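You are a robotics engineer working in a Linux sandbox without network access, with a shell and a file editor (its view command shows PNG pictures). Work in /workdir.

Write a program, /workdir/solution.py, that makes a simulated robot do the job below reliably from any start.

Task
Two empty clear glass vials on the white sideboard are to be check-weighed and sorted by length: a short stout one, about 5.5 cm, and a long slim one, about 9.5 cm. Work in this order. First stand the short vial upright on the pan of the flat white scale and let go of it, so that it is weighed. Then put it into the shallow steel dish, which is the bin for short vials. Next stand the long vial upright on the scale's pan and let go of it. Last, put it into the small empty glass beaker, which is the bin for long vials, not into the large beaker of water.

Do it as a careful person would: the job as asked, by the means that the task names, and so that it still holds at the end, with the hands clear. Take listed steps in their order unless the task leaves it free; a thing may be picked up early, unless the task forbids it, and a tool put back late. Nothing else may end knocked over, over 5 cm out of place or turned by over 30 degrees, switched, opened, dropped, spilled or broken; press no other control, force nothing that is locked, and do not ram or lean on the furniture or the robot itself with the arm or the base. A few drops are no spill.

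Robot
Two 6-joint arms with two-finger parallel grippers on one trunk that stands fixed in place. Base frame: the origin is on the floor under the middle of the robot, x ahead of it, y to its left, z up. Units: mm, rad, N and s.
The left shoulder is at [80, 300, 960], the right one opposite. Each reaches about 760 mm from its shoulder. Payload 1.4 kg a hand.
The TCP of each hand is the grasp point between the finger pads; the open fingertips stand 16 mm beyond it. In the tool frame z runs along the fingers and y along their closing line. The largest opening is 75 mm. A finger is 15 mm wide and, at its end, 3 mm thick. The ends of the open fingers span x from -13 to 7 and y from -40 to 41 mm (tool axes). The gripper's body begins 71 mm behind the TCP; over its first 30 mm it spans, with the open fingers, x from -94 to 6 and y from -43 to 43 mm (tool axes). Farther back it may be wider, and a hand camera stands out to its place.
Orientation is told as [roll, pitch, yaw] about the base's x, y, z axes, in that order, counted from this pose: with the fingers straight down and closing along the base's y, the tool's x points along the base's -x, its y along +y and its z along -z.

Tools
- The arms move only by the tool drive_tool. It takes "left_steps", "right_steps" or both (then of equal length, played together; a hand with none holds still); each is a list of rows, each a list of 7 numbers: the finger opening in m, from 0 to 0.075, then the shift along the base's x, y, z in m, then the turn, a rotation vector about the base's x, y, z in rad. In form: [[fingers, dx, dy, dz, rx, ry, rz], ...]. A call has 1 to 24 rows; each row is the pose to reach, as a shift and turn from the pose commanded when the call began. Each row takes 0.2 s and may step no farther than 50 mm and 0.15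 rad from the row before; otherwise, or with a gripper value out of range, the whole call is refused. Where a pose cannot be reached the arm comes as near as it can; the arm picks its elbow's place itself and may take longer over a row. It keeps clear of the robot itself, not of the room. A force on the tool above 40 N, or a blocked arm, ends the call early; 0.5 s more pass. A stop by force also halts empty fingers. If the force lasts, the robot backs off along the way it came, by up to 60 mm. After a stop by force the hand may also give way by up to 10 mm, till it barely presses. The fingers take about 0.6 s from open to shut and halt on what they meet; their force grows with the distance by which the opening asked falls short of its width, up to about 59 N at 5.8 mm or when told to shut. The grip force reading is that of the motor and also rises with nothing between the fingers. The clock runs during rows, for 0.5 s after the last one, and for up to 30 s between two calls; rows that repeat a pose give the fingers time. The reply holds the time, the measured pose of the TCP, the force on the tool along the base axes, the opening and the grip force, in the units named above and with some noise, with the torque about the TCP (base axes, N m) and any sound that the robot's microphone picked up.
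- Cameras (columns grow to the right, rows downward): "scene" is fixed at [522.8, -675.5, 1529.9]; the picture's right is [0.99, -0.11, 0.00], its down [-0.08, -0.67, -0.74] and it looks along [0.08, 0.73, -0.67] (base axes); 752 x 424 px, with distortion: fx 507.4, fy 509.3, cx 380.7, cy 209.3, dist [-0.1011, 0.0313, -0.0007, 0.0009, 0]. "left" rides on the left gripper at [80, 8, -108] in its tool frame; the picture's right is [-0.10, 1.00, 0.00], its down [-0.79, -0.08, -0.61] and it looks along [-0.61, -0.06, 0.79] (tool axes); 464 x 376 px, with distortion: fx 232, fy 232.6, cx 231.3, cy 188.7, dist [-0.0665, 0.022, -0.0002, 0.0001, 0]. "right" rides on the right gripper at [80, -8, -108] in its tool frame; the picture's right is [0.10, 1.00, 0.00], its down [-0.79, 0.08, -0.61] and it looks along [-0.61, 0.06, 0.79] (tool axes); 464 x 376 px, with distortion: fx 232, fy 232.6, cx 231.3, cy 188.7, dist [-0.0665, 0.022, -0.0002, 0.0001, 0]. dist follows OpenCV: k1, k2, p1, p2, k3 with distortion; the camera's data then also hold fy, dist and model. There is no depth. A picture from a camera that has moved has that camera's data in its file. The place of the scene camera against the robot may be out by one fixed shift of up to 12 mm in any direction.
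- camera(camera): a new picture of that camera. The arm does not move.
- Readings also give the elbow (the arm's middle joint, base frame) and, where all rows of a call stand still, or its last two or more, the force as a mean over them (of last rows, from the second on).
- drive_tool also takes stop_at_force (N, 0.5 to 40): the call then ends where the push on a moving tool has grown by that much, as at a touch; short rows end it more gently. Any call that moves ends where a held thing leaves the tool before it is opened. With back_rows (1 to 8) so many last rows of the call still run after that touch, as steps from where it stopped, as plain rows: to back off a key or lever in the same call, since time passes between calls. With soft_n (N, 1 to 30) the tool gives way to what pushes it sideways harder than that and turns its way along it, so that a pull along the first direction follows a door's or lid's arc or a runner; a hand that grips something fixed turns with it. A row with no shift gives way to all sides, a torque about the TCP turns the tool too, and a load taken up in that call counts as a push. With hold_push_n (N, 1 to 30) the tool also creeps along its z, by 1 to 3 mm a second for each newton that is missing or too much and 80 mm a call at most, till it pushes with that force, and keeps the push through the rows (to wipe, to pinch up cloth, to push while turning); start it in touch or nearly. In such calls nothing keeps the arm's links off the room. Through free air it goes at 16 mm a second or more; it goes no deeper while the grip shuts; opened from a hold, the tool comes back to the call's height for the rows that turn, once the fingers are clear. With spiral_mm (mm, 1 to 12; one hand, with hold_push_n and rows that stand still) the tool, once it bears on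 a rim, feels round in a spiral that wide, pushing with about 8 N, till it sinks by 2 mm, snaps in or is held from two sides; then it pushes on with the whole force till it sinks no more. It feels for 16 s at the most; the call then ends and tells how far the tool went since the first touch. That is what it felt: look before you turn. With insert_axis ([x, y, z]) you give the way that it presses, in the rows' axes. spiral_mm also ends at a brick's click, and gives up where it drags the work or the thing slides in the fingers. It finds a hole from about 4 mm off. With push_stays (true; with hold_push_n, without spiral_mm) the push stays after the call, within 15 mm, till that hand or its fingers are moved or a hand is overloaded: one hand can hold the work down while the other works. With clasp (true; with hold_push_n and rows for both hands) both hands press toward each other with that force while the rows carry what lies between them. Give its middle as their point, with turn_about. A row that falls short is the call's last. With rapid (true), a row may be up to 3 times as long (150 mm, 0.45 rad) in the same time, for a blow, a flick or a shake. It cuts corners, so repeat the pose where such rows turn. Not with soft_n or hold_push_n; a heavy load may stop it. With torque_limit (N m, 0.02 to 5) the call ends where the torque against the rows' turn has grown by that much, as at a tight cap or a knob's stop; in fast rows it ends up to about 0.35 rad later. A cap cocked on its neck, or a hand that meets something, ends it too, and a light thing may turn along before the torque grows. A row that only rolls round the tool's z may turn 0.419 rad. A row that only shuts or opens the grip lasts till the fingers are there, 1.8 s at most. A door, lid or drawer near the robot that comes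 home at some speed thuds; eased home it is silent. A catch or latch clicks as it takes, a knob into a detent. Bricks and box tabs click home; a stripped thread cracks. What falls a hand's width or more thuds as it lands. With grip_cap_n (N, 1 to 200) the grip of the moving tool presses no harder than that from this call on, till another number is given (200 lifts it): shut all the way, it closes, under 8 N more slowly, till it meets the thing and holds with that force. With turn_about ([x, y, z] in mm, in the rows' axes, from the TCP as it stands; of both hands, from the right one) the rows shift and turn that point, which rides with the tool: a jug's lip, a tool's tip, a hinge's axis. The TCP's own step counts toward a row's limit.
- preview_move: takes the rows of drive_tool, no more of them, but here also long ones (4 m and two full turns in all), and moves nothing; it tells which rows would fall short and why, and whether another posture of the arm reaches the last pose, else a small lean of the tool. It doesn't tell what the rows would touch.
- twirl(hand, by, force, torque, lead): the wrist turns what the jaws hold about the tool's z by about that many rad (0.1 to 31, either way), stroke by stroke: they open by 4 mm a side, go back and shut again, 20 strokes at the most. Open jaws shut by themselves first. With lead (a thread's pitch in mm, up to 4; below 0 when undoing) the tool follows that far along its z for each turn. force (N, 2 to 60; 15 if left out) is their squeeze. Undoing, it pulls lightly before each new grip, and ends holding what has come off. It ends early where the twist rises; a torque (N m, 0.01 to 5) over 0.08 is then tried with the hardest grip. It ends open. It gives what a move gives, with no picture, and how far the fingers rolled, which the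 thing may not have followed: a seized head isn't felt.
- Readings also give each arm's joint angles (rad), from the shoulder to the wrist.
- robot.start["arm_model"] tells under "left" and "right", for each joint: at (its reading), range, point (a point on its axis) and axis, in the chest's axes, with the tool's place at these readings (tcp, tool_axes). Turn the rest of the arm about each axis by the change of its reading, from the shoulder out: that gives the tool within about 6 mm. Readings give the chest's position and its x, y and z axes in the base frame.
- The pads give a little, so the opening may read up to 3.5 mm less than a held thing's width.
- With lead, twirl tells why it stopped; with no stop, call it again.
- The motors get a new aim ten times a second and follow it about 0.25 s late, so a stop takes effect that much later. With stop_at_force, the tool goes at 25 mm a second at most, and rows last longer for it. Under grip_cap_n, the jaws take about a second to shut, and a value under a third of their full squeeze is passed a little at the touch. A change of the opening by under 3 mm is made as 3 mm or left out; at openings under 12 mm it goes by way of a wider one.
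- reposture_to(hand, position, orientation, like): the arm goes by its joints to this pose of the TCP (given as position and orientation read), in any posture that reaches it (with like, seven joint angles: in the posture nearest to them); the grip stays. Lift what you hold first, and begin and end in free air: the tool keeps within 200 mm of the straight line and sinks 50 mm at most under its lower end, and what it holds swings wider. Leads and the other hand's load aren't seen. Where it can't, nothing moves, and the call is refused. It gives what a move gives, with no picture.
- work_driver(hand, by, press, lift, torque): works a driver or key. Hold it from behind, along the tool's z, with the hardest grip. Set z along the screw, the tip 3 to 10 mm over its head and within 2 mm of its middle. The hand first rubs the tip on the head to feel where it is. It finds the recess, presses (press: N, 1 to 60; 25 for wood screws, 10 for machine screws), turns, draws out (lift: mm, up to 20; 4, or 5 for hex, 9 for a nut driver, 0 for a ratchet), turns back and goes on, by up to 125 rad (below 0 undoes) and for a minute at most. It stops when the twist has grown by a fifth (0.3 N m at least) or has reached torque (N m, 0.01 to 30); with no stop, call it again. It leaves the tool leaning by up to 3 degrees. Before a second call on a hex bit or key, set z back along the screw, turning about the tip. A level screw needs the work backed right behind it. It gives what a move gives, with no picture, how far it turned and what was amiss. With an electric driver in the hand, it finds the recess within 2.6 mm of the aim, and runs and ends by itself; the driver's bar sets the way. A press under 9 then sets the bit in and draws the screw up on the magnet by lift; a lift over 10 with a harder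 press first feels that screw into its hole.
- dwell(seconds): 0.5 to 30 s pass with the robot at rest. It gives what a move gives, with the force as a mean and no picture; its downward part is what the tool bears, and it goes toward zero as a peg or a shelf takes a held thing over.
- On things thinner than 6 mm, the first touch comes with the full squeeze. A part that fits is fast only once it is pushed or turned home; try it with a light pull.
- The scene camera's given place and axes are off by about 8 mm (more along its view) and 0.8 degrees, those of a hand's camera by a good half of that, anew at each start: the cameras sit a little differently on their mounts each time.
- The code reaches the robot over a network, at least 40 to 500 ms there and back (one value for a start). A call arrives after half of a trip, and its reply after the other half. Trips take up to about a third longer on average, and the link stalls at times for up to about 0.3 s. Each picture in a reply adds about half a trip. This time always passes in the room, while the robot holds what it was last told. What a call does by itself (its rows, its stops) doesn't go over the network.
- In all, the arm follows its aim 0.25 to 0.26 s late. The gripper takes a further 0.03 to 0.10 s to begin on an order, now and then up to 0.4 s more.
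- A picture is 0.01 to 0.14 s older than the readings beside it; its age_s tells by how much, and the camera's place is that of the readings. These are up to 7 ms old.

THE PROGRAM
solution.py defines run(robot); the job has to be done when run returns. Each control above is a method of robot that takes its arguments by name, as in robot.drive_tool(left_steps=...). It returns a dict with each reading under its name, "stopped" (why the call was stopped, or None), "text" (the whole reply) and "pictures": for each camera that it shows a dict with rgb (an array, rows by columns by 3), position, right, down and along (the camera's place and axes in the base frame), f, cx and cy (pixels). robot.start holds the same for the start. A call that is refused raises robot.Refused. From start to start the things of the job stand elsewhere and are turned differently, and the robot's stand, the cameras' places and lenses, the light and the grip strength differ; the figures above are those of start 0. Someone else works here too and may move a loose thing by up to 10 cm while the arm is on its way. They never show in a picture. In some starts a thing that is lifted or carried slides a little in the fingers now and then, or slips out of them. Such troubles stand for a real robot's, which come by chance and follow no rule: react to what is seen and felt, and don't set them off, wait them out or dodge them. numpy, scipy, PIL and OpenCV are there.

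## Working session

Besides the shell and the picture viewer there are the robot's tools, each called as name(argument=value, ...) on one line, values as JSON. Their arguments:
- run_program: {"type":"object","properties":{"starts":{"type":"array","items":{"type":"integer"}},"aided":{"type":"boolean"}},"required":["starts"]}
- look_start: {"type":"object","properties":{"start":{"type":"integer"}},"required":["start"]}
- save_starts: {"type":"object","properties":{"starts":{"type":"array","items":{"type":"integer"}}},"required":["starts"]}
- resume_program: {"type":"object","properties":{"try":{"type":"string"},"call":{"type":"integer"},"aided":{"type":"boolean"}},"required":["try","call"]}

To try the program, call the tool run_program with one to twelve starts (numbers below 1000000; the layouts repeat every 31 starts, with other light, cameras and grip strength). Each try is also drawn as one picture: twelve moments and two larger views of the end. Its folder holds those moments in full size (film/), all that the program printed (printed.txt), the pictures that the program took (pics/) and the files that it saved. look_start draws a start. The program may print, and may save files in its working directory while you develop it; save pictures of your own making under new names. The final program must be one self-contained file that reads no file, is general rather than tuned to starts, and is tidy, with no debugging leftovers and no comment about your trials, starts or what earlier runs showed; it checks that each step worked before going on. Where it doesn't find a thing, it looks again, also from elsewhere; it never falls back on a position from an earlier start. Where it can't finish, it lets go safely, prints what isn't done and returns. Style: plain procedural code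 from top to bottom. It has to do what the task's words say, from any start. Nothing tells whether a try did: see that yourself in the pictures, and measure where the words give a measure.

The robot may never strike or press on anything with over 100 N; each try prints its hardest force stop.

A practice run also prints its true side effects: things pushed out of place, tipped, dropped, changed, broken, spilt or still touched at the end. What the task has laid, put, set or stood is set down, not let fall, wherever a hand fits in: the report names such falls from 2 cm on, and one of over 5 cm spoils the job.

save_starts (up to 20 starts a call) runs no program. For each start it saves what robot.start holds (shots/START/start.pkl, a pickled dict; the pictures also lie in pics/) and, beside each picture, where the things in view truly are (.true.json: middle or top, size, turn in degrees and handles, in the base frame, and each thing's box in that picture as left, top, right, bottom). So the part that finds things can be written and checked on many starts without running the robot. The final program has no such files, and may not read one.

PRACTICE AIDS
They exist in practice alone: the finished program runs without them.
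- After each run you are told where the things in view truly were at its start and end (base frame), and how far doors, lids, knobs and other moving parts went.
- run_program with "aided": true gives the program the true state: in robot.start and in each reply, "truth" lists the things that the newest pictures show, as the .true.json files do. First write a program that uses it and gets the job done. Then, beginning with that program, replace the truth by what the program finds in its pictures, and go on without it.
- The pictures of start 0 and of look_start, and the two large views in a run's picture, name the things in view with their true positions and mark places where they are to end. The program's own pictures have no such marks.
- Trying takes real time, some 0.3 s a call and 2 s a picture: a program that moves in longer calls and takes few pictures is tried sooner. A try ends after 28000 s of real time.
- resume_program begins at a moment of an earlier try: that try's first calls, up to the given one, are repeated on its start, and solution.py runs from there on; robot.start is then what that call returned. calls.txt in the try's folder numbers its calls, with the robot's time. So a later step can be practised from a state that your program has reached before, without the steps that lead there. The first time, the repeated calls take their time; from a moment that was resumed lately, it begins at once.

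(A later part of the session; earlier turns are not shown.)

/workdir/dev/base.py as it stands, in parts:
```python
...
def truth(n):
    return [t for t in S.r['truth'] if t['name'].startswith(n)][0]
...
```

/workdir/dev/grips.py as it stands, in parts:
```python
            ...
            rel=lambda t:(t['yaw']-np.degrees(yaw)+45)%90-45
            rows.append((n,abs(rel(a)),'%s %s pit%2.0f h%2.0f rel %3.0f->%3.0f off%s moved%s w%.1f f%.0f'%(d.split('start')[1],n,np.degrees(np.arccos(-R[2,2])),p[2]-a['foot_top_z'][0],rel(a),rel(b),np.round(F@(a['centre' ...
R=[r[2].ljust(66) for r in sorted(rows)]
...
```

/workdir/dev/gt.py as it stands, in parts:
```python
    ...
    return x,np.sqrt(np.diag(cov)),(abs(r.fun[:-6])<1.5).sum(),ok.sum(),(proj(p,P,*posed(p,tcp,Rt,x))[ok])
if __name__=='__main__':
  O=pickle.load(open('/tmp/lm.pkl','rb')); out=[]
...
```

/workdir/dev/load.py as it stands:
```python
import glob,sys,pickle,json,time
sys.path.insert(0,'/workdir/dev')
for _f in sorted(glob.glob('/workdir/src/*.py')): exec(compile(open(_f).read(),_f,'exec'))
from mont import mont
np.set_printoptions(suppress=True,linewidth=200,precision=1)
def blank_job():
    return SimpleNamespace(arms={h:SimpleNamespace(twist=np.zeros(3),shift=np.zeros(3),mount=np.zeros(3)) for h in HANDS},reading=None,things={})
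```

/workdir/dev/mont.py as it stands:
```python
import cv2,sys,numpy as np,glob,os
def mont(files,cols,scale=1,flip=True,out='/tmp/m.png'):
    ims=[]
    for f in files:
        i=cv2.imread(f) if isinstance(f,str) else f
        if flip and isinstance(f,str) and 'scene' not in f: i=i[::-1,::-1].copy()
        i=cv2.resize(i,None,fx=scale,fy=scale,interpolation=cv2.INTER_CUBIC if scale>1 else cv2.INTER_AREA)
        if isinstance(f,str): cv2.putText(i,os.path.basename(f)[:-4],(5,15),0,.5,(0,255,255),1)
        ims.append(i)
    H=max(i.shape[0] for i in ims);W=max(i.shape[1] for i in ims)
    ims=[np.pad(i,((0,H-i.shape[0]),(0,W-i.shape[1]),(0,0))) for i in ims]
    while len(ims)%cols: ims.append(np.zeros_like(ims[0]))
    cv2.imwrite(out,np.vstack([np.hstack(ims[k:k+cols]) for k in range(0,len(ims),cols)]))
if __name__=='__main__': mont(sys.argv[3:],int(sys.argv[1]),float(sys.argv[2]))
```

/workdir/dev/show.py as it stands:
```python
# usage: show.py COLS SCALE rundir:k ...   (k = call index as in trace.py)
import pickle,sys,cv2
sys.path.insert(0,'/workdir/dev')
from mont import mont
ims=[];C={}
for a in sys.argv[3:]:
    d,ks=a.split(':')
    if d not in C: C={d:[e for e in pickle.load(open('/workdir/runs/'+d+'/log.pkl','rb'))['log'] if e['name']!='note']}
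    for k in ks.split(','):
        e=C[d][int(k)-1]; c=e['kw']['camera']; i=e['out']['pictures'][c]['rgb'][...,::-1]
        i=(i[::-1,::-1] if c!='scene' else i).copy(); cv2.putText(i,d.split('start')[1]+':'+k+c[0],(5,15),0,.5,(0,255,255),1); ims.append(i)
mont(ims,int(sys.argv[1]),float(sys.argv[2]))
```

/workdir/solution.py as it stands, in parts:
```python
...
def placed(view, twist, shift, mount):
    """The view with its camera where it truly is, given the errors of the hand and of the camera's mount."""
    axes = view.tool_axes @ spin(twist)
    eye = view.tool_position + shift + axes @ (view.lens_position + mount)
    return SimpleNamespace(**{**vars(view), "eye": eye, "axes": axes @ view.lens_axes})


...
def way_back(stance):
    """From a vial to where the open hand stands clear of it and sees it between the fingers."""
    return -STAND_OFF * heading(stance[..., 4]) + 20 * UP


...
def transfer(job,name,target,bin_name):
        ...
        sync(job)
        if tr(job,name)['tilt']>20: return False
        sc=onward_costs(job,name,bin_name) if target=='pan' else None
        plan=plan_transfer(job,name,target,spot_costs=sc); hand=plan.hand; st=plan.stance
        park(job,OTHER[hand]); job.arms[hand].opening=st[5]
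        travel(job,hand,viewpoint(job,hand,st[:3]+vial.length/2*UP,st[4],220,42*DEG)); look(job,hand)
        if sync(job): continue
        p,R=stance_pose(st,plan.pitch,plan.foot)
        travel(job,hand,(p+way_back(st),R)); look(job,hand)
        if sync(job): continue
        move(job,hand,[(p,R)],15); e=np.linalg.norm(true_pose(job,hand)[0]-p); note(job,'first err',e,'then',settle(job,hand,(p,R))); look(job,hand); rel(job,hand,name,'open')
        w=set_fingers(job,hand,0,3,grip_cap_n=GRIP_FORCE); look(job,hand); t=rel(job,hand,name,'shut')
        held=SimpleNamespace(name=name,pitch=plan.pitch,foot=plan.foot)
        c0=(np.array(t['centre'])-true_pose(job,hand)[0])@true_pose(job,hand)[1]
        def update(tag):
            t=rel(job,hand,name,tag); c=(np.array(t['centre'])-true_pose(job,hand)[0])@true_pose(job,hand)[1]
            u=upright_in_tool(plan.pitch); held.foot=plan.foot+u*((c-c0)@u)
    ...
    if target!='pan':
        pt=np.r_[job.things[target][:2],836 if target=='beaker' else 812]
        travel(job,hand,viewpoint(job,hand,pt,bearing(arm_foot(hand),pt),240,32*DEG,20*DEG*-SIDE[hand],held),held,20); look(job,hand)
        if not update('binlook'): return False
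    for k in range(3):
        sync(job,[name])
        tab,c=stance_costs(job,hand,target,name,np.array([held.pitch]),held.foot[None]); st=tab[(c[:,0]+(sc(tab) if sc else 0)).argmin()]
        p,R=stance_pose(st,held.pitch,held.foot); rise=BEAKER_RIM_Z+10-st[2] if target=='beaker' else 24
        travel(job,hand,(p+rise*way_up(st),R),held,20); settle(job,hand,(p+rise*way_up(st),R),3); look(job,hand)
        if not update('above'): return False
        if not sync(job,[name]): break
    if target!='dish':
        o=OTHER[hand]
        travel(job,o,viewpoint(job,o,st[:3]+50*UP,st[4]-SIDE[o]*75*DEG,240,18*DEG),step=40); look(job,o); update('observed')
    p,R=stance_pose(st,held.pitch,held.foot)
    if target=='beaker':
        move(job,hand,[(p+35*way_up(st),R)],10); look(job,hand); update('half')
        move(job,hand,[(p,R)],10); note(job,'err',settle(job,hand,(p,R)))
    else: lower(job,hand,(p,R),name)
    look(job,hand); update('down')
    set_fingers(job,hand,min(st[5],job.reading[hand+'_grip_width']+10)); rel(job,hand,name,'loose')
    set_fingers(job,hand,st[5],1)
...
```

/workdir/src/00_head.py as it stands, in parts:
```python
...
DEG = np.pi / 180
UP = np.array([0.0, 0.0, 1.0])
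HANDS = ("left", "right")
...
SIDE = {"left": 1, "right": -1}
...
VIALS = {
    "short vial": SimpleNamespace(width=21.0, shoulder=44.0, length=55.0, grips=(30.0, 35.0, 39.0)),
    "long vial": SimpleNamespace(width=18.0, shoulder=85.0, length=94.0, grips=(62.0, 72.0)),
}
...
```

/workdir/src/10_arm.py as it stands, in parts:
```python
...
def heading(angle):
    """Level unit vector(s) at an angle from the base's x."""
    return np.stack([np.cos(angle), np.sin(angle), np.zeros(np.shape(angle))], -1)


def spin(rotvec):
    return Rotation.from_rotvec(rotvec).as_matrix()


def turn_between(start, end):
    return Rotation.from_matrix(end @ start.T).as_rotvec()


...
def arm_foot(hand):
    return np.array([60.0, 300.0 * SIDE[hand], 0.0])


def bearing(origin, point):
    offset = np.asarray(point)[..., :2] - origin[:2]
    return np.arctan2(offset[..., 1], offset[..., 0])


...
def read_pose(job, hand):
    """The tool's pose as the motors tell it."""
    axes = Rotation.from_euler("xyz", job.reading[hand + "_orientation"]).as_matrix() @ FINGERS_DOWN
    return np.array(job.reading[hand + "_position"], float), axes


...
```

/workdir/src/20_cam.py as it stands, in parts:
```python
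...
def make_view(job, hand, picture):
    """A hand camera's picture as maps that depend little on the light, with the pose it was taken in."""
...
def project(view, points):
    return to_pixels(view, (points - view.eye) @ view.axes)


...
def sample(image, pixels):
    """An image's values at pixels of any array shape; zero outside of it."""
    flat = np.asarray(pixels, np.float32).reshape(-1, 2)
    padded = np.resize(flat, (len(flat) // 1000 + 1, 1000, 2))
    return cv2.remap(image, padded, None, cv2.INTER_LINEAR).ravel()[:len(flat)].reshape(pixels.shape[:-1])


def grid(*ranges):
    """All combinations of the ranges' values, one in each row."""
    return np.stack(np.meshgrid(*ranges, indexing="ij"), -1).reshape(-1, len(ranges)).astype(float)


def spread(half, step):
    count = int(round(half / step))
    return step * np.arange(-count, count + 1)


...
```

```bash
cd /workdir; cat > /tmp/t.py <<'E'
exec(open('/workdir/dev/load.py').read())
for d in sorted(glob.glob('/workdir/runs/00[67]_*')):
  P=pickle.load(open(d+'/log.pkl','rb'))
  for h in HANDS:
    k=0;S=[]
    for e in P['log']:
        if e['name']=='note': continue
        k+=1
        if e['name']=='drive_tool' and h+'_steps' in e['kw']:
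            a0=e['job']['arms'][h].aim; r=np.array(e['kw'][h+'_steps'][-1]); a=(a0[0]+1000*r[1:4],spin(r[4:])@a0[1]); o=e['out']
            p=read_pose(SimpleNamespace(reading=o),h)
            S.append((k,e['stack'][-3].split(':')[0] if len(e['stack'])>2 else '',a[0]-p[0],np.linalg.norm(turn_between(p[1],a[1]))/DEG,np.linalg.norm(o[h+'_contact_force']),r[0]))
    if d.endswith('11') and h=='right': S=[s for s in S if s[0]<40]
    last=-9
    for i,s in enumerate(S):
        if np.linalg.norm(s[2])>17.5 and i-last>3:
            last=i
            print(d[-7:],h[0],s[0],' | '.join('%s %.0f(%.0f,%.0f°,%.0fN)'%(x[1][:3],np.linalg.norm(x[2]),x[2][2],x[3],x[4]) for x in S[i:i+7]))
E
python3 /tmp/t.py | head -40
```

```text
_start0 r 101 tra 20(19,2°,4N) | tra 4(-3,1°,11N) | tra 2(-0,1°,0N) | set 10(9,1°,12N) | set 6(5,1°,8N) | set 3(-2,0°,10N) | tra 7(-7,0°,3N)
_start1 l 55 tra 20(20,2°,3N) | tra 6(6,0°,5N) | tra 4(-2,1°,5N) | low 9(-8,1°,2N) | low 7(-7,0°,2N) | low 8(-7,0°,2N) | low 10(-10,1°,3N)
_start1 r 99 tra 18(-17,2°,3N) | tra 7(-7,1°,10N) | tra 7(-7,1°,5N) | tra 18(17,2°,4N) | tra 1(1,0°,6N) | tra 8(-8,0°,3N) | tra 3(0,1°,10N)
start10 l 53 tra 19(19,2°,10N) | tra 6(6,1°,2N) | tra 4(-1,1°,5N) | low 7(-7,0°,1N) | low 7(-7,0°,3N) | low 6(-5,0°,4N) | low 10(-10,1°,2N)
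start10 r 20 tra 21(20,2°,9N) | tra 4(-3,0°,2N) | set 11(11,2°,2N) | set 16(15,2°,3N) | low 12(-11,1°,2N) | set 8(-7,1°,2N) | set 8(7,1°,3N)
start10 r 103 tra 18(17,2°,4N) | tra 7(6,1°,4N) | tra 6(-5,1°,3N) | set 5(2,1°,1N) | tra 6(-6,0°,2N) | tra 6(-6,0°,1N) | tra 6(-6,0°,2N)
start11 l 47 tra 21(20,2°,3N) | tra 6(6,0°,5N) | tra 5(2,1°,6N) | set 5(4,1°,3N) | low 8(-7,1°,2N) | low 2(-0,0°,4N) | low 6(-6,0°,2N)
start11 r 32 low 19(-16,3°,2N) | tra 18(-16,3°,4N) | tra 21(-18,4°,1N) | tra 29(26,2°,6N) | tra 26(23,1°,5N)
start11 r 38 tra 26(23,1°,5N)
start18 r 19 tra 22(22,2°,3N) | tra 7(-7,1°,2N) | set 6(-5,0°,2N) | low 8(-8,0°,2N) | low 4(-4,0°,6N) | low 8(-8,1°,5N) | low 15(-12,3°,7N)
start18 r 98 tra 20(19,2°,3N) | tra 3(-2,0°,10N) | tra 4(-3,1°,4N) | tra 5(-5,0°,5N) | tra 2(-2,1°,1N) | tra 3(-3,0°,2N) | tra 4(-4,0°,7N)
start19 l 47 tra 22(21,2°,2N) | tra 5(4,1°,7N) | tra 4(-2,1°,5N) | low 7(-7,0°,1N) | low 6(-6,0°,3N) | low 10(-10,1°,3N) | low 16(-14,2°,3N)
start19 r 19 tra 18(17,2°,3N) | tra 6(-6,1°,4N) | low 6(-6,1°,1N) | low 3(-3,1°,3N) | low 9(-9,1°,4N) | low 15(-12,3°,2N) | tra 11(-10,2°,3N)
start19 r 102 tra 26(26,3°,3N) | tra 3(3,1°,8N) | tra 4(-4,0°,2N) | set 7(5,1°,6N) | tra 4(3,1°,12N) | tra 2(2,1°,2N) | set 14(14,2°,14N)
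start19 r 115 set 23(23,2°,5N) | set 24(24,2°,6N) | set 25(25,2°,4N) | tra 25(25,2°,4N) | tra 25(25,2°,3N) | tra 18(17,2°,3N) | tra 10(10,1°,3N)
start19 r 120 tra 25(25,2°,3N) | tra 18(17,2°,3N) | tra 10(10,1°,3N) |  4(4,1°,6N) | tra 5(5,1°,3N)
start26 l 46 set 25(-23,3°,6N) | set 33(-30,5°,4N) | set 35(-31,6°,6N) | set 36(-32,6°,6N) | tra 35(-32,6°,4N) | tra 9(9,1°,2N) | tra 9(8,1°,4N)
start26 l 51 tra 35(-32,6°,4N) | tra 9(9,1°,2N) | tra 9(8,1°,4N) | tra 8(8,1°,13N) | tra 10(-10,1°,3N) | tra 8(-8,1°,3N) | tra 5(-5,1°,16N)
start26 l 66 tra 25(24,2°,3N) | tra 15(14,1°,5N) | tra 11(-11,1°,2N) | low 7(-6,1°,1N) | set 5(3,1°,6N) | set 12(10,1°,5N) | low 3(-2,0°,1N)
start30 l 37 tra 18(-17,2°,3N) | tra 7(-7,1°,8N) | tra 7(-7,1°,6N) | tra 22(21,2°,3N) | tra 11(11,1°,4N) | tra 10(-9,1°,3N) | low 8(-8,0°,2N)
start30 l 52 low 19(-17,3°,5N) | low 20(-18,3°,5N) | tra 14(-13,2°,3N) | tra 14(-13,2°,2N) | tra 8(8,1°,6N) | tra 5(5,1°,3N) | tra 5(-5,1°,4N)
start30 r 19 tra 18(17,2°,3N) | tra 8(-8,1°,1N) | low 7(-7,0°,2N) | low 6(-6,0°,3N) | low 10(-10,1°,5N) | low 14(-13,2°,2N) | tra 14(-13,2°,4N)
start30 r 72 set 20(19,2°,8N) | set 18(18,2°,3N) | low 3(2,1°,2N) | set 8(-8,0°,2N) | low 6(-6,0°,2N) | low 5(-5,0°,1N) | low 9(-9,1°,5N)
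start30 r 98 tra 20(19,2°,3N) | tra 2(-0,0°,7N) | tra 5(-3,0°,9N) | set 4(3,1°,5N) | tra 8(-8,1°,2N) | tra 7(-7,0°,2N) | tra 8(-8,0°,2N)
_start6 l 50 tra 21(21,2°,3N) | tra 6(5,1°,2N) | tra 6(0,1°,5N) | set 5(-2,1°,4N) | low 5(-5,0°,1N) | set 2(-1,0°,3N) | low 4(-3,0°,3N)
_start6 r 88 low 18(-17,2°,13N) | tra 11(-11,1°,5N) | tra 11(-11,1°,2N) | tra 10(10,1°,6N) | tra 11(-11,1°,2N) | tra 15(-15,2°,2N) | tra 6(-6,0°,9N)
_start6 r 103 tra 22(22,2°,3N) | tra 8(7,1°,1N) | tra 5(-4,1°,2N) | set 6(6,1°,2N) | set 16(16,2°,6N) | set 19(19,2°,4N) | tra 3(2,1°,5N)
_start6 r 110 set 19(19,2°,4N) | tra 3(2,1°,5N) | tra 16(-16,1°,2N) | set 8(-7,1°,9N) | set 1(0,0°,6N) | set 38(-37,4°,6N) | set 26(-24,5°,6N)
_start6 r 119 set 38(-37,4°,6N) | set 26(-24,5°,6N) | tra 26(-24,5°,2N) | tra 26(-24,5°,1N) | tra 11(11,0°,4N) | tra 4(3,0°,2N) |  1(-1,0°,1N)
_start7 r 32 low 22(-18,4°,2N) | tra 17(-15,3°,2N) | tra 17(-15,3°,2N) | tra 9(9,1°,5N) | tra 5(-4,1°,16N) | tra 10(10,1°,6N) | tra 8(-8,1°,7N)
_start7 r 48 tra 22(21,2°,3N) | tra 3(-2,1°,8N) | tra 6(-4,1°,9N) | low 11(-10,1°,2N) | low 8(-7,0°,9N) | low 11(-11,0°,2N) | low 16(-15,2°,4N)
_start7 r 103 set 22(21,3°,2N) | tra 7(-6,0°,4N) | tra 21(-20,2°,9N) | set 35(-34,4°,5N) | set 44(-42,6°,14N) | set 52(-50,7°,9N) | set 59(-56,8°,6N)
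_start7 r 111 set 44(-42,6°,14N) | set 52(-50,7°,9N) | set 59(-56,8°,6N) | tra 58(-54,8°,6N) | tra 58(-54,8°,6N) | tra 11(11,1°,7N) | tra 6(6,1°,1N)
_start7 r 116 tra 58(-54,8°,6N) | tra 11(11,1°,7N) | tra 6(6,1°,1N) |  1(-1,1°,6N) | tra 3(2,0°,3N)
_start8 l 44 set 27(-23,5°,8N) | set 20(-19,3°,9N) | set 24(-23,3°,6N) | tra 25(-23,3°,4N) | tra 11(11,1°,12N) | tra 7(7,1°,5N) | tra 7(-0,1°,5N)
_start8 l 61 low 20(-18,3°,3N) | tra 20(-18,3°,4N) | tra 20(-18,3°,3N) | tra 6(6,1°,5N) | tra 6(6,1°,7N) | tra 6(-3,1°,3N) | tra 3(3,1°,2N)
_start8 r 20 tra 21(20,2°,3N) | tra 11(-10,1°,3N) | low 7(-7,0°,1N) | set 4(-1,1°,6N) | low 7(-6,0°,2N) | low 5(-5,0°,5N) | low 9(-9,1°,3N)
_start8 r 109 set 19(18,2°,2N) | set 18(18,2°,3N) | tra 6(-6,0°,3N) | tra 9(-9,0°,1N) | set 6(-5,0°,5N) | tra 8(-8,0°,2N) | tra 8(-8,1°,6N)
_start9 l 46 tra 20(19,2°,3N) | tra 4(4,0°,4N) | tra 6(-5,1°,2N) | low 4(-4,0°,1N) | set 4(2,1°,4N) | set 8(7,1°,3N) | low 4(-4,0°,2N)
_start9 r 20 tra 21(20,2°,4N) | tra 8(-8,0°,1N) | low 6(-6,0°,6N) | low 7(-7,0°,8N) | low 7(-7,0°,1N) | low 10(-10,1°,3N) | low 14(-14,1°,3N)
```

```bash
cd /workdir; cat > /tmp/t.py <<'E'
exec(open('/workdir/dev/load.py').read())
np.set_printoptions(precision=3)
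P=pickle.load(open('/workdir/runs/007_start11/log.pkl','rb'))
L=[e for e in P['log'] if e['name']!='note']
for k in range(27,37):
    e=L[k-1]
    if e['name']!='drive_tool': continue
    o=e['out']; print(k,np.array(e['kw']['right_steps'])[[0,-1],:4].ravel()*1000,len(e['kw']['right_steps']),o['time_s'],o['right_position'],o['right_grip_width'],o['right_contact_force'],[ (t['centre'],t['tilt']) for t in o['truth'] if t['name']=='short glass vial'],o['stopped'])
E
python3 /tmp/t.py; sed -n 33,40p runs/007_start11/calls.txt | cut -c1-300; python3 dev/show.py 3 0.9 007_start11:26,33,37
```

```text
27 [  0.      0.061   0.769  -9.657   0.      0.138   1.582 -19.24 ] 3 48.3 [646.4, -13.4, 854.5] 28.9 [-1.9, -0.5, 2.1] [([648.0, -17.0, 857.0], 1)] None
28 [ 0.     0.975 -0.113 -3.586  0.     0.975 -0.113 -3.586] 2 49.6 [646.9, -13.5, 850.1] 28.9 [-0.6, -1.1, 0.6] [([648.0, -17.0, 852.0], 1)] None
29 [ 0.     0.352  0.008 -3.66   0.     0.352  0.008 -3.66 ] 2 50.8 [647.9, -13.7, 846.3] 28.9 [-1.5, -0.9, 1.4] [([649.0, -17.0, 849.0], 1)] None
30 [ 0.    -0.777  0.557 -3.69   0.    -0.777  0.557 -3.69 ] 2 52.1 [648.5, -12.6, 843.9] 28.9 [3.5, 1.8, 1.0] [([650.0, -16.0, 846.0], 1)] None
31 [ 0.    -1.108 -0.687 -3.54   0.    -1.108 -0.687 -3.54 ] 2 53.4 [651.2, -12.2, 844.0] 28.9 [2.7, 1.3, 1.4] [([652.0, -15.0, 846.0], 2)] None
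32 [ 0.    -5.69  -1.65  -4.976  0.    -5.69  -1.65  -4.976] 2 54.6 [649.6, -11.3, 843.5] 28.9 [-1.4, -0.8, 1.3] [([652.0, -15.0, 846.0], 2)] None
34 [38.9  0.   0.   0.  38.9  0.   0.   0. ] 2 56.7 [649.4, -11.7, 843.0] 38.9 [3.5, 2.0, 1.8] [([652.0, -15.0, 845.0], 0)] None
35 [52.  0.  0.  0. 52.  0.  0.  0.] 1 58.3 [651.2, -11.2, 845.1] 51.8 [0.9, 0.5, 0.3] [([652.0, -15.0, 845.0], 0)] None
36 [ 52.     -9.386  -1.551  14.964  52.    -57.003 -15.71   26.87 ] 6 60.4 [583.1, -34.3, 845.7] 51.8 [5.6, 2.6, -0.5] [([652.0, -15.0, 845.0], 0)] None
33 55.0 s camera
34 56.7 s drive_tool
35 58.3 s drive_tool
36 60.4 s drive_tool
37 60.8 s camera
38 64.9 s drive_tool
39 67.0 s drive_tool
40 67.3 s camera
```

```bash
cd /workdir; cat > /tmp/t.py <<'E'
import pickle,glob,re,collections
C=collections.Counter()
for d in sorted(glob.glob('/workdir/runs/00[4-7]_*')):
    try: L=pickle.load(open(d+'/log.pkl','rb'))['log']
    except Exception: continue
    k=0
    for e in L:
        if e['name']=='note': continue
        k+=1
        if e['name']=='drive_tool':
            for l in e['out']['text'].split('\n'):
                if not re.match(r'(time_s|left_|right_|chest |(left|right) joints allow)',l): print(d[-11:],k,e['stack'][-3:-1],l[:400])
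E
python3 /tmp/t.py
```

```text
007_start11 35 ['transfer:668', 'set_fingers:190'] right hand out of reach, approached as far as the arm can: row 1 (row 1: the arm can't take that pose from this posture; short by 0.0 mm and 0.052 rad)
007_start11 91 ['transfer:667', 'set_fingers:190'] right hand out of reach, approached as far as the arm can: row 1 (row 1: the arm can't take that pose from this posture; short by 0.0 mm and 0.07 rad)
007_start19 17 ['transfer:636', 'set_fingers:190'] stopped in row 2 (right hand): the held thing left the tool; the commanded pose is now the measured one
007_start19 45 ['transfer:636', 'set_fingers:190'] stopped in row 1 (left hand): the held thing left the tool; the commanded pose is now the measured one
/007_start4 120 ['move:175'] left hand out of reach, approached as far as the arm can: row 6 (row 6: joint 4 at its end (1 is at the shoulder); short by 12.0 mm and 0.035 rad)
/007_start9 100 ['travel:467', 'move:175'] stopped in row 4 (right hand): the held thing left the tool; the commanded pose is now the measured one
```

```bash
cd /workdir
cat > dev/data.py <<'E'
# views with truth from aided logs, cached small
exec(open('/workdir/dev/load.py').read())
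import os
TN={'short vial':'short glass vial','long vial':'slim glass vial','dish':'steel dish','beaker':'small beaker','scale':'kitchen scale'}
def load(d):
    P=pickle.load(open('/workdir/runs/'+d+'/log.pkl','rb')); L=[e for e in P['log'] if e['name']!='note']
    allt={t['name']:t for t in P['start']['truth']}; reading=P['start']; out=[]
    arms=L[-1]['job']['arms']
    for k,e in enumerate(L):
        allt={**allt,**{t['name']:t for t in e['out'].get('truth') or []}}
        if e['name']=='camera':
            h=e['kw']['camera']
            if h=='scene': continue
            job=SimpleNamespace(reading=reading,arms=arms)
            v=make_view(job,h,e['out']['pictures'][h]); v.k=k+1; v.run=d; v.reading=reading; v.stack=e['stack']; v.snap=e['job']
            v.truth={n:allt[t] for n,t in TN.items() if t in allt}; v.allt=allt
            out.append(v)
        else: reading=e['out']
    first={h:make_view(SimpleNamespace(reading=P['start'],arms=arms),h,P['start']['pictures'][h]) for h in HANDS}
    return SimpleNamespace(views=out,arms=arms,first=first,name=d)
def runs(pat='00[67]_*'):
    return [os.path.basename(d) for d in sorted(glob.glob('/workdir/runs/'+pat)) if not d.endswith('006_start6')]
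def crop(v,pt,half_mm,size,img=None):
    c=project(v,np.array(pt,float)); r=half_mm*232/max((np.array(pt)-v.eye)@v.axes[:,2],30)
    up=project(v,np.array(pt,float)+UP)-c; up/=np.linalg.norm(up); right=np.array([-up[1],up[0]])
    M=np.c_[right*2*r/size,-up*2*r/size,c-right*r+up*r]
    return cv2.warpAffine(v.picture['rgb'][...,::-1] if img is None else img,M,(size,size),flags=cv2.INTER_CUBIC|cv2.WARP_INVERSE_MAP)
E
cat > /tmp/t.py <<'E'
exec(open('/workdir/dev/data.py').read())
cols=[]
for d in runs():
    D=load(d); V=D.views[:4]; ims=[]
    for n,ks in(('short vial',(0,1,3)),('long vial',(1,2,3)),('beaker',(1,2))):
        for k in ks: ims.append(crop(V[k],V[k].truth[n]['centre'],62,96))
    cols.append(np.vstack(ims))
cv2.imwrite('/tmp/m.png',np.hstack(cols))
E
python3 /tmp/t.py
```

```text
(no output)
```

View /tmp/m.png

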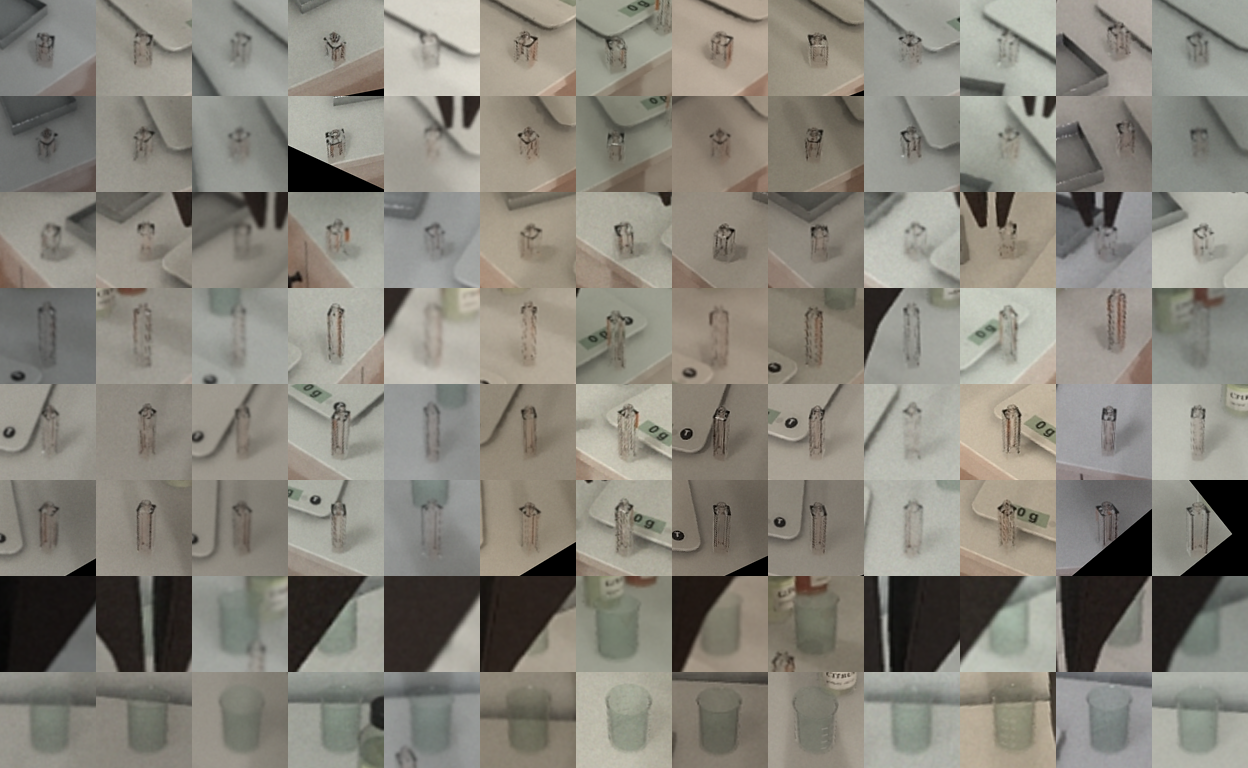

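```bash
cd /workdir; cat >> dev/data.py <<'E'
def tag(v):
    "which look of the aided job a view is"
    src=open('/workdir/runs/%s/solution.py'%v.run).read().split('\n')
    fr=[s for s in v.stack if s.startswith('transfer')]
    if not fr: return 'survey'
    l=src[int(fr[0].split(':')[1])-1]
    for key,t in (('220,42','high'),("'open')",'open'),("'shut')",'shut'),('p+24*UP','lifted'),('240,32','binlook'),('rise*way_up','above'),("'observed'",'observed'),("'half'",'half'),("'down'",'down'),("'back'",'back'),('+30*UP','retry'),('p+way_back(st),R','standoff')):
        if key in l: return t
def subject(D):
    "label each view with the vial being handled"
    n='short vial'; backs=0
    for v in D.views:
        v.tag=tag(v); v.vial='short vial' if backs<2 else 'long vial'; v.stage=backs
        backs+=v.tag=='back'
    return D
E
cat > /tmp/t.py <<'E'
exec(open('/workdir/dev/data.py').read())
cols=[]
for d in runs()[:12:2]+['007_start8']:
    D=subject(load(d)); ims=[]
    for st,tg in((0,'high'),(0,'standoff'),(2,'high'),(2,'standoff'),(3,'open')):
        v=[v for v in D.views if v.stage==st and v.tag==tg][0]
        v=placed(v,D.arms[v.hand].twist,np.zeros(3),D.arms[v.hand].mount)
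        ims.append(crop(v,v.truth[v.vial]['centre'],40 if st<2 else 56,180))
    cols.append(np.vstack(ims))
cv2.imwrite('/tmp/m.png',np.hstack(cols))
E
python3 /tmp/t.py
```

```text
(no output)
```

View /tmp/m.png

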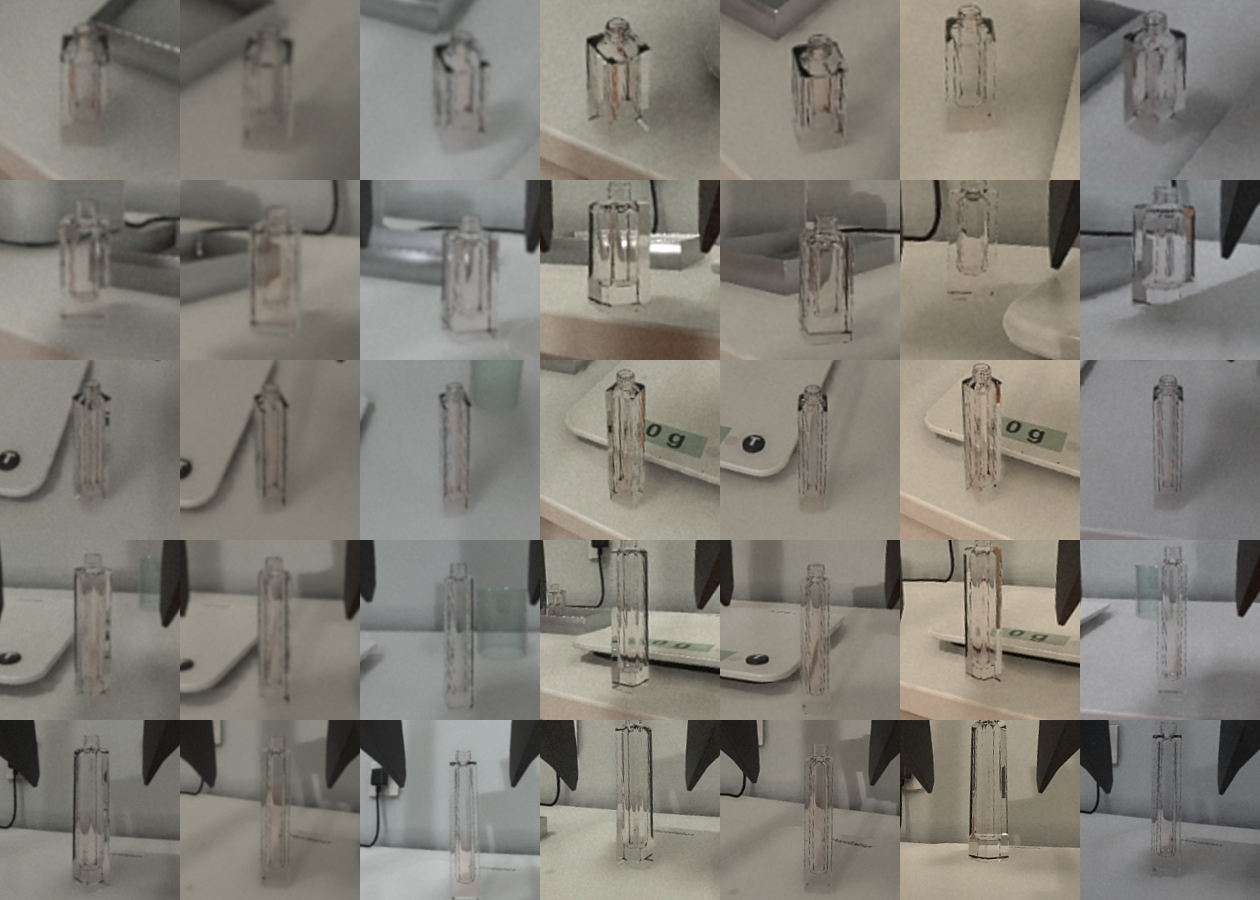

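```bash
cd /workdir; cat > /tmp/s1.py <<'E'
exec(open('/workdir/dev/data.py').read())
def outline(vial, radius, slope):
    "rows: lateral, height, normal l, normal z, weight"
    rows=[]
    for s in (-1,1):
        zs=np.linspace(8,vial.shoulder-1,10)
        rows+=[[s*radius,z,s,0,1] for z in zs]
        rows+=[[s*radius*f,vial.shoulder+0.5+radius*abs(slope)*np.sqrt(1-f*f),0,1,1.5] for f in (0.7,0.88)]
        rows+=[[s*5,vial.length-d,s,0,1] for d in (1,4)]
        rows+=[[s*2,vial.length+4.5*abs(slope),0,1,1.5]]
        rows+=[[s*radius*0.4,-0.85*radius*slope,0,-1,0.5]]
    return np.array(rows)
def sight(view,name,foot,half=(14,18),d=1.3,soft=0.06,calm=0.5,ret=False):
    vial=VIALS[name]; to=foot+vial.shoulder*UP-view.eye; rng=np.hypot(*to[:2]); slope=-to[2]/rng
    side=heading(bearing(view.eye,foot)+np.pi/2); B=np.array([side,UP])
    offs=grid(spread(half[0],0.7),spread(half[1],1.0)); best=None
    d=d*np.linalg.norm(to)/160
    for f in (1.02,1.2,1.38):
        o=outline(vial,vial.width/2*f,slope); n=o[:,2:4]*[1,np.hypot(1,slope)]
        px=[project(view,foot+(offs[:,None]+o[:,:2]+k*d*n)@B) for k in (-0.6,1,2.6)]
        a,b,c=[sample(view.light,p) for p in px]; vis=(sample(view.free,px[0])>0.99)&(sample(view.free,px[2])>0.99)
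        e=(np.tanh((b-a)/soft)-calm*np.tanh(abs(c-b)/soft))*vis
        s=e@o[:,4]/o[:,4].sum()
        if best is None or s.max()>best[0]: best=(s.max(),offs[s.argmax()],f,o,s)
    return best if ret else best[:3]
if __name__=='__main__':
  cols=[];res=[]
  for d in runs():
    D=subject(load(d)); ims=[]
    for v in D.views:
        if v.tag not in('high','standoff','open','back') or v.truth[v.vial]['tilt']>3: continue
        if v.tag=='back' and v.stage%2: continue
        v=placed(v,D.arms[v.hand].twist,np.zeros(3),D.arms[v.hand].mount); t=v.truth[v.vial]; foot=np.r_[t['centre'][:2],t['foot_top_z'][0]]
        s,off,f,o,_=sight(v,v.vial,foot,ret=True)
        res.append(dict(run=d,hand=v.hand,tag=v.tag,stage=v.stage,s=s,off=off,f=f,tw=D.arms[v.hand].twist,k=v.k))
        if (v.stage,v.tag) in((0,'high'),(0,'standoff'),(0,'open'),(1,'open'),(2,'high'),(2,'standoff'),(2,'open'),(3,'open')) and len(ims)<8:
            side=heading(bearing(v.eye,foot)+np.pi/2); B=np.array([side,UP]); im=cv2.resize(v.picture['rgb'][...,::-1],None,fx=1,fy=1).copy()
            for p in project(v,foot+(off+o[:,:2])@B): im[int(np.clip(round(p[1]),0,375)),int(np.clip(round(p[0]),0,463))]=(0,0,255)
            ims.append(crop(v,np.array(t['centre'])+off@B,36 if v.stage<2 else 54,96,im))
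    while len(ims)<8: ims.append(ims[0]*0)
    cols.append(np.vstack(ims))
    print(d[9:],' '.join('%s%s%d:%.0f,%.0f(%.0f)'%(r['hand'][0],r['tag'][0],r['stage'],*r['off'],r['s']*100) for r in res if r['run']==d and r['tag']!='back'))
  cv2.imwrite('/tmp/m.png',np.hstack(cols)); pickle.dump(res,open('/tmp/res.pkl','wb'))
E
python3 /tmp/s1.py
```

```text
0 rh0:3,7(31) rs0:-14,-6(25) ro0:1,3(29) rh1:1,4(73) rs1:1,3(55) ro1:-2,2(59) rh2:1,1(29) rs2:-1,1(63) ro2:-1,0(54) rh3:3,1(67) rs3:-1,2(71) ro3:-1,0(53)
1 rh0:2,10(68) rs0:-1,7(37) ro0:-4,-1(25) lh1:-6,4(57) ls1:-2,4(51) lo1:-5,3(62) rh2:0,2(70) rs2:-2,3(73) ro2:-1,2(51) rh3:1,5(53) rs3:-2,5(52) ro3:-2,6(54)
10 rh0:1,4(53) rs0:-3,1(35) ro0:-1,3(46) lh1:-1,0(54) ls1:1,-3(56) lo1:3,-3(55) rh2:0,0(53) rs2:-1,-1(68) ro2:-1,-2(58) rh3:0,13(55) rs3:-4,-4(27) ro3:-3,-6(38)
11 rh0:9,12(61) rs0:5,16(45) ro0:7,14(46) lh1:-3,4(64) ls1:1,2(71) lo1:-1,3(65) rh2:4,6(64) rs2:2,8(42) ro2:3,8(38) rh3:6,9(64) rs3:3,12(58) ro3:4,13(67)
18 rh0:-4,1(59) rs0:-8,4(49) ro0:-7,-5(61) lh1:-10,10(59) ls1:-6,13(61) lo1:-6,12(57) rh2:-3,-1(74) rs2:-6,-5(49) ro2:-6,-8(45) rh3:-5,-3(55) rs3:-8,-7(54) ro3:-8,-8(54)
19 rh0:2,-11(52) rs0:-14,14(32) ro0:-4,-2(32) lh1:-4,7(63) ls1:0,8(62) lo1:0,11(55) rh2:-1,-3(79) rs2:-2,-5(69) ro2:-1,-6(69) rh3:-3,0(56) rs3:-1,-14(33) ro3:-4,-6(45)
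26 rh0:8,6(65) rs0:8,11(45) ro0:4,13(56) lh1:8,-2(65) ls1:8,-6(75) lo1:9,-7(58) lh1:4,-3(56) ls1:4,-4(52) lo1:2,-5(53) rh2:3,4(35) rs2:-1,12(28) ro2:1,12(41) rh3:-1,16(50) rs3:-4,13(56) ro3:-2,13(52)
30 rh0:-1,-3(52) rs0:-6,-2(50) ro0:-6,-3(48) lh1:4,-4(59) ls1:8,-8(58) lo1:7,-8(49) rh2:0,0(45) rs2:-3,-5(60) ro2:-3,-7(52) rh3:1,2(79) rs3:-2,-5(49) ro3:-2,-7(46)
4 rh0:-4,1(62) rs0:14,-5(30) ro0:-2,-14(33) lh1:4,-2(50) ls1:8,-8(57) lo1:10,-9(57) rh2:-1,-1(55) rs2:-3,-6(53) ro2:-2,-7(57) rh3:-1,-2(67) rs3:-5,-11(35) ro3:-6,-11(39)
6 lh0:-4,3(76) ls0:-1,12(40) lo0:-4,3(30) lh1:-5,5(64) ls1:0,4(71) lo1:-4,3(75) rh2:1,-3(65) rs2:-2,-7(80) ro2:-2,-9(66) rh3:-1,-3(57) rs3:-4,-6(73) ro3:-4,-7(71)
7 rh0:9,15(53) rs0:5,-3(19) ro0:-10,3(24) rh1:4,18(54) rs1:3,17(32) ro1:4,18(35) rh2:6,9(48) rs2:4,12(39) ro2:10,12(39) rh3:6,10(41) rs3:1,16(61) ro3:1,18(49)
8 rh0:7,6(42) rs0:3,10(51) ro0:3,11(61) lh1:-10,17(72) ls1:-7,18(50) lo1:-6,18(61) rh2:1,5(80) rs2:-1,6(46) ro2:0,5(55) rh3:5,8(55) rs3:1,9(49) ro3:2,8(57)
9 rh0:-4,-4(66) rs0:-9,-6(59) ro0:-8,-8(47) lh1:-4,9(67) ls1:1,10(43) lo1:-2,9(51) rh2:1,-1(72) rs2:-1,-8(61) ro2:-2,-9(44) rh3:-3,-3(76) rs3:-6,-11(35) ro3:-6,-13(52)
```

View /tmp/m.png

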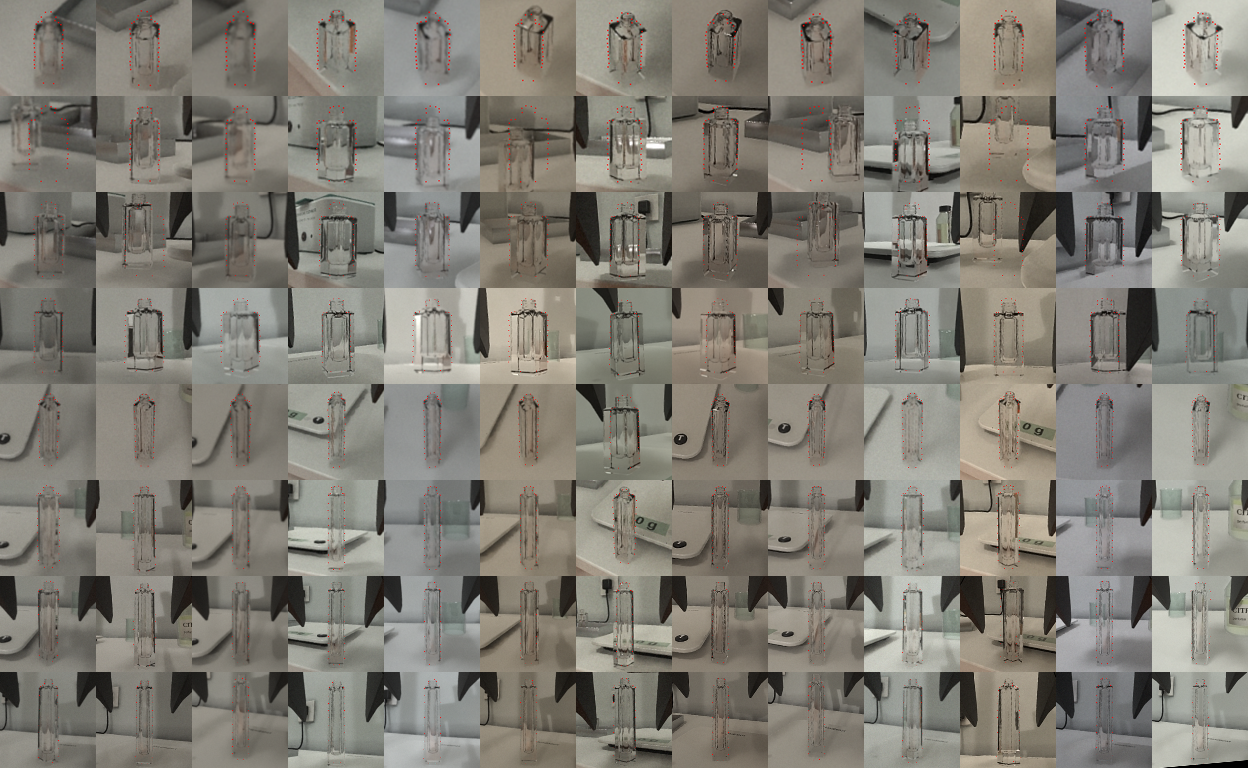

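```bash
cd /workdir; cat > /tmp/s2.py <<'E'
exec(open('/workdir/dev/data.py').read())
np.set_printoptions(precision=2)
res=pickle.load(open('/tmp/res.pkl','rb')); rows=[]
for d in runs():
    D=load(d); V={v.k:v for v in D.views}
    for r in res:
        if r['run']==d and r['s']>0.42 and r['tag'] in('open','standoff','back') and r['stage']>0:
            v=V[r['k']]; A=v.tool_axes; p=np.arccos(-A[2,2]); rad=np.hypot(*(v.tool_position-arm_foot(v.hand))[:2])
            rows.append((*r['off'],*(r['tw']/DEG),np.sin(p),np.cos(p),rad,SIDE[v.hand],*D.arms[v.hand].mount,*D.arms[v.hand].shift))
R=np.array(rows); l,z,tx,ty,tz,sp,cp,rad,sd,mx,my,mz,sx,sy,sz=R.T; one=np.ones(len(R))
def fit(name,y,**X):
    M=np.array(list(X.values())).T; w=np.ones(len(y))
    for _ in range(5):
        c=np.linalg.lstsq(M*w[:,None],y*w,rcond=None)[0]; e=y-M@c; w=1/np.sqrt(1+(e/4)**2)
    print(name,'sd %.1f -> %.1f (mad %.1f)'%(y.std(),e.std(),1.48*np.median(abs(e))),dict(zip(X,np.round(c,2).tolist())))
fit('z',z,one=one,ty=ty)
fit('z',z,one=one,tysp=ty*sp)
fit('z',z,one=one,ty=ty,tysp=ty*sp,tyr=ty*(rad-550)/100,r=(rad-550)/100)
fit('z',z,one=one,tysp=ty*sp,mx=mx,mz=mz,sz=sz)
fit('l',l,one=one,tx=tx,tz=tz,ty=ty,sd=sd)
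fit('l',l,one=one,tx=tx,tz=tz,ty=ty,sd=sd,my=my,sy=sy,tysd=ty*sd,txsp=tx*sp,tzsp=tz*sp)
E
python3 /tmp/s2.py
```

```text
z sd 8.2 -> 2.0 (mad 2.3) {'one': 3.37, 'ty': 3.13}
z sd 8.2 -> 2.0 (mad 2.3) {'one': 3.04, 'tysp': 3.81}
z sd 8.2 -> 1.6 (mad 1.4) {'one': 2.42, 'ty': 0.14, 'tysp': 3.47, 'tyr': 0.08, 'r': 1.49}
z sd 8.2 -> 2.0 (mad 2.2) {'one': 2.9, 'tysp': 3.96, 'mx': 0.04, 'mz': 0.08, 'sz': -0.16}
l sd 3.9 -> 3.6 (mad 2.2) {'one': -0.54, 'tx': -0.53, 'tz': -0.45, 'ty': 0.03, 'sd': 0.92}
l sd 3.9 -> 1.5 (mad 1.2) {'one': -0.78, 'tx': 3.84, 'tz': -0.48, 'ty': -0.63, 'sd': 0.03, 'my': -0.02, 'sy': -0.11, 'tysd': -1.3, 'txsp': -5.97, 'tzsp': 0.27}
```

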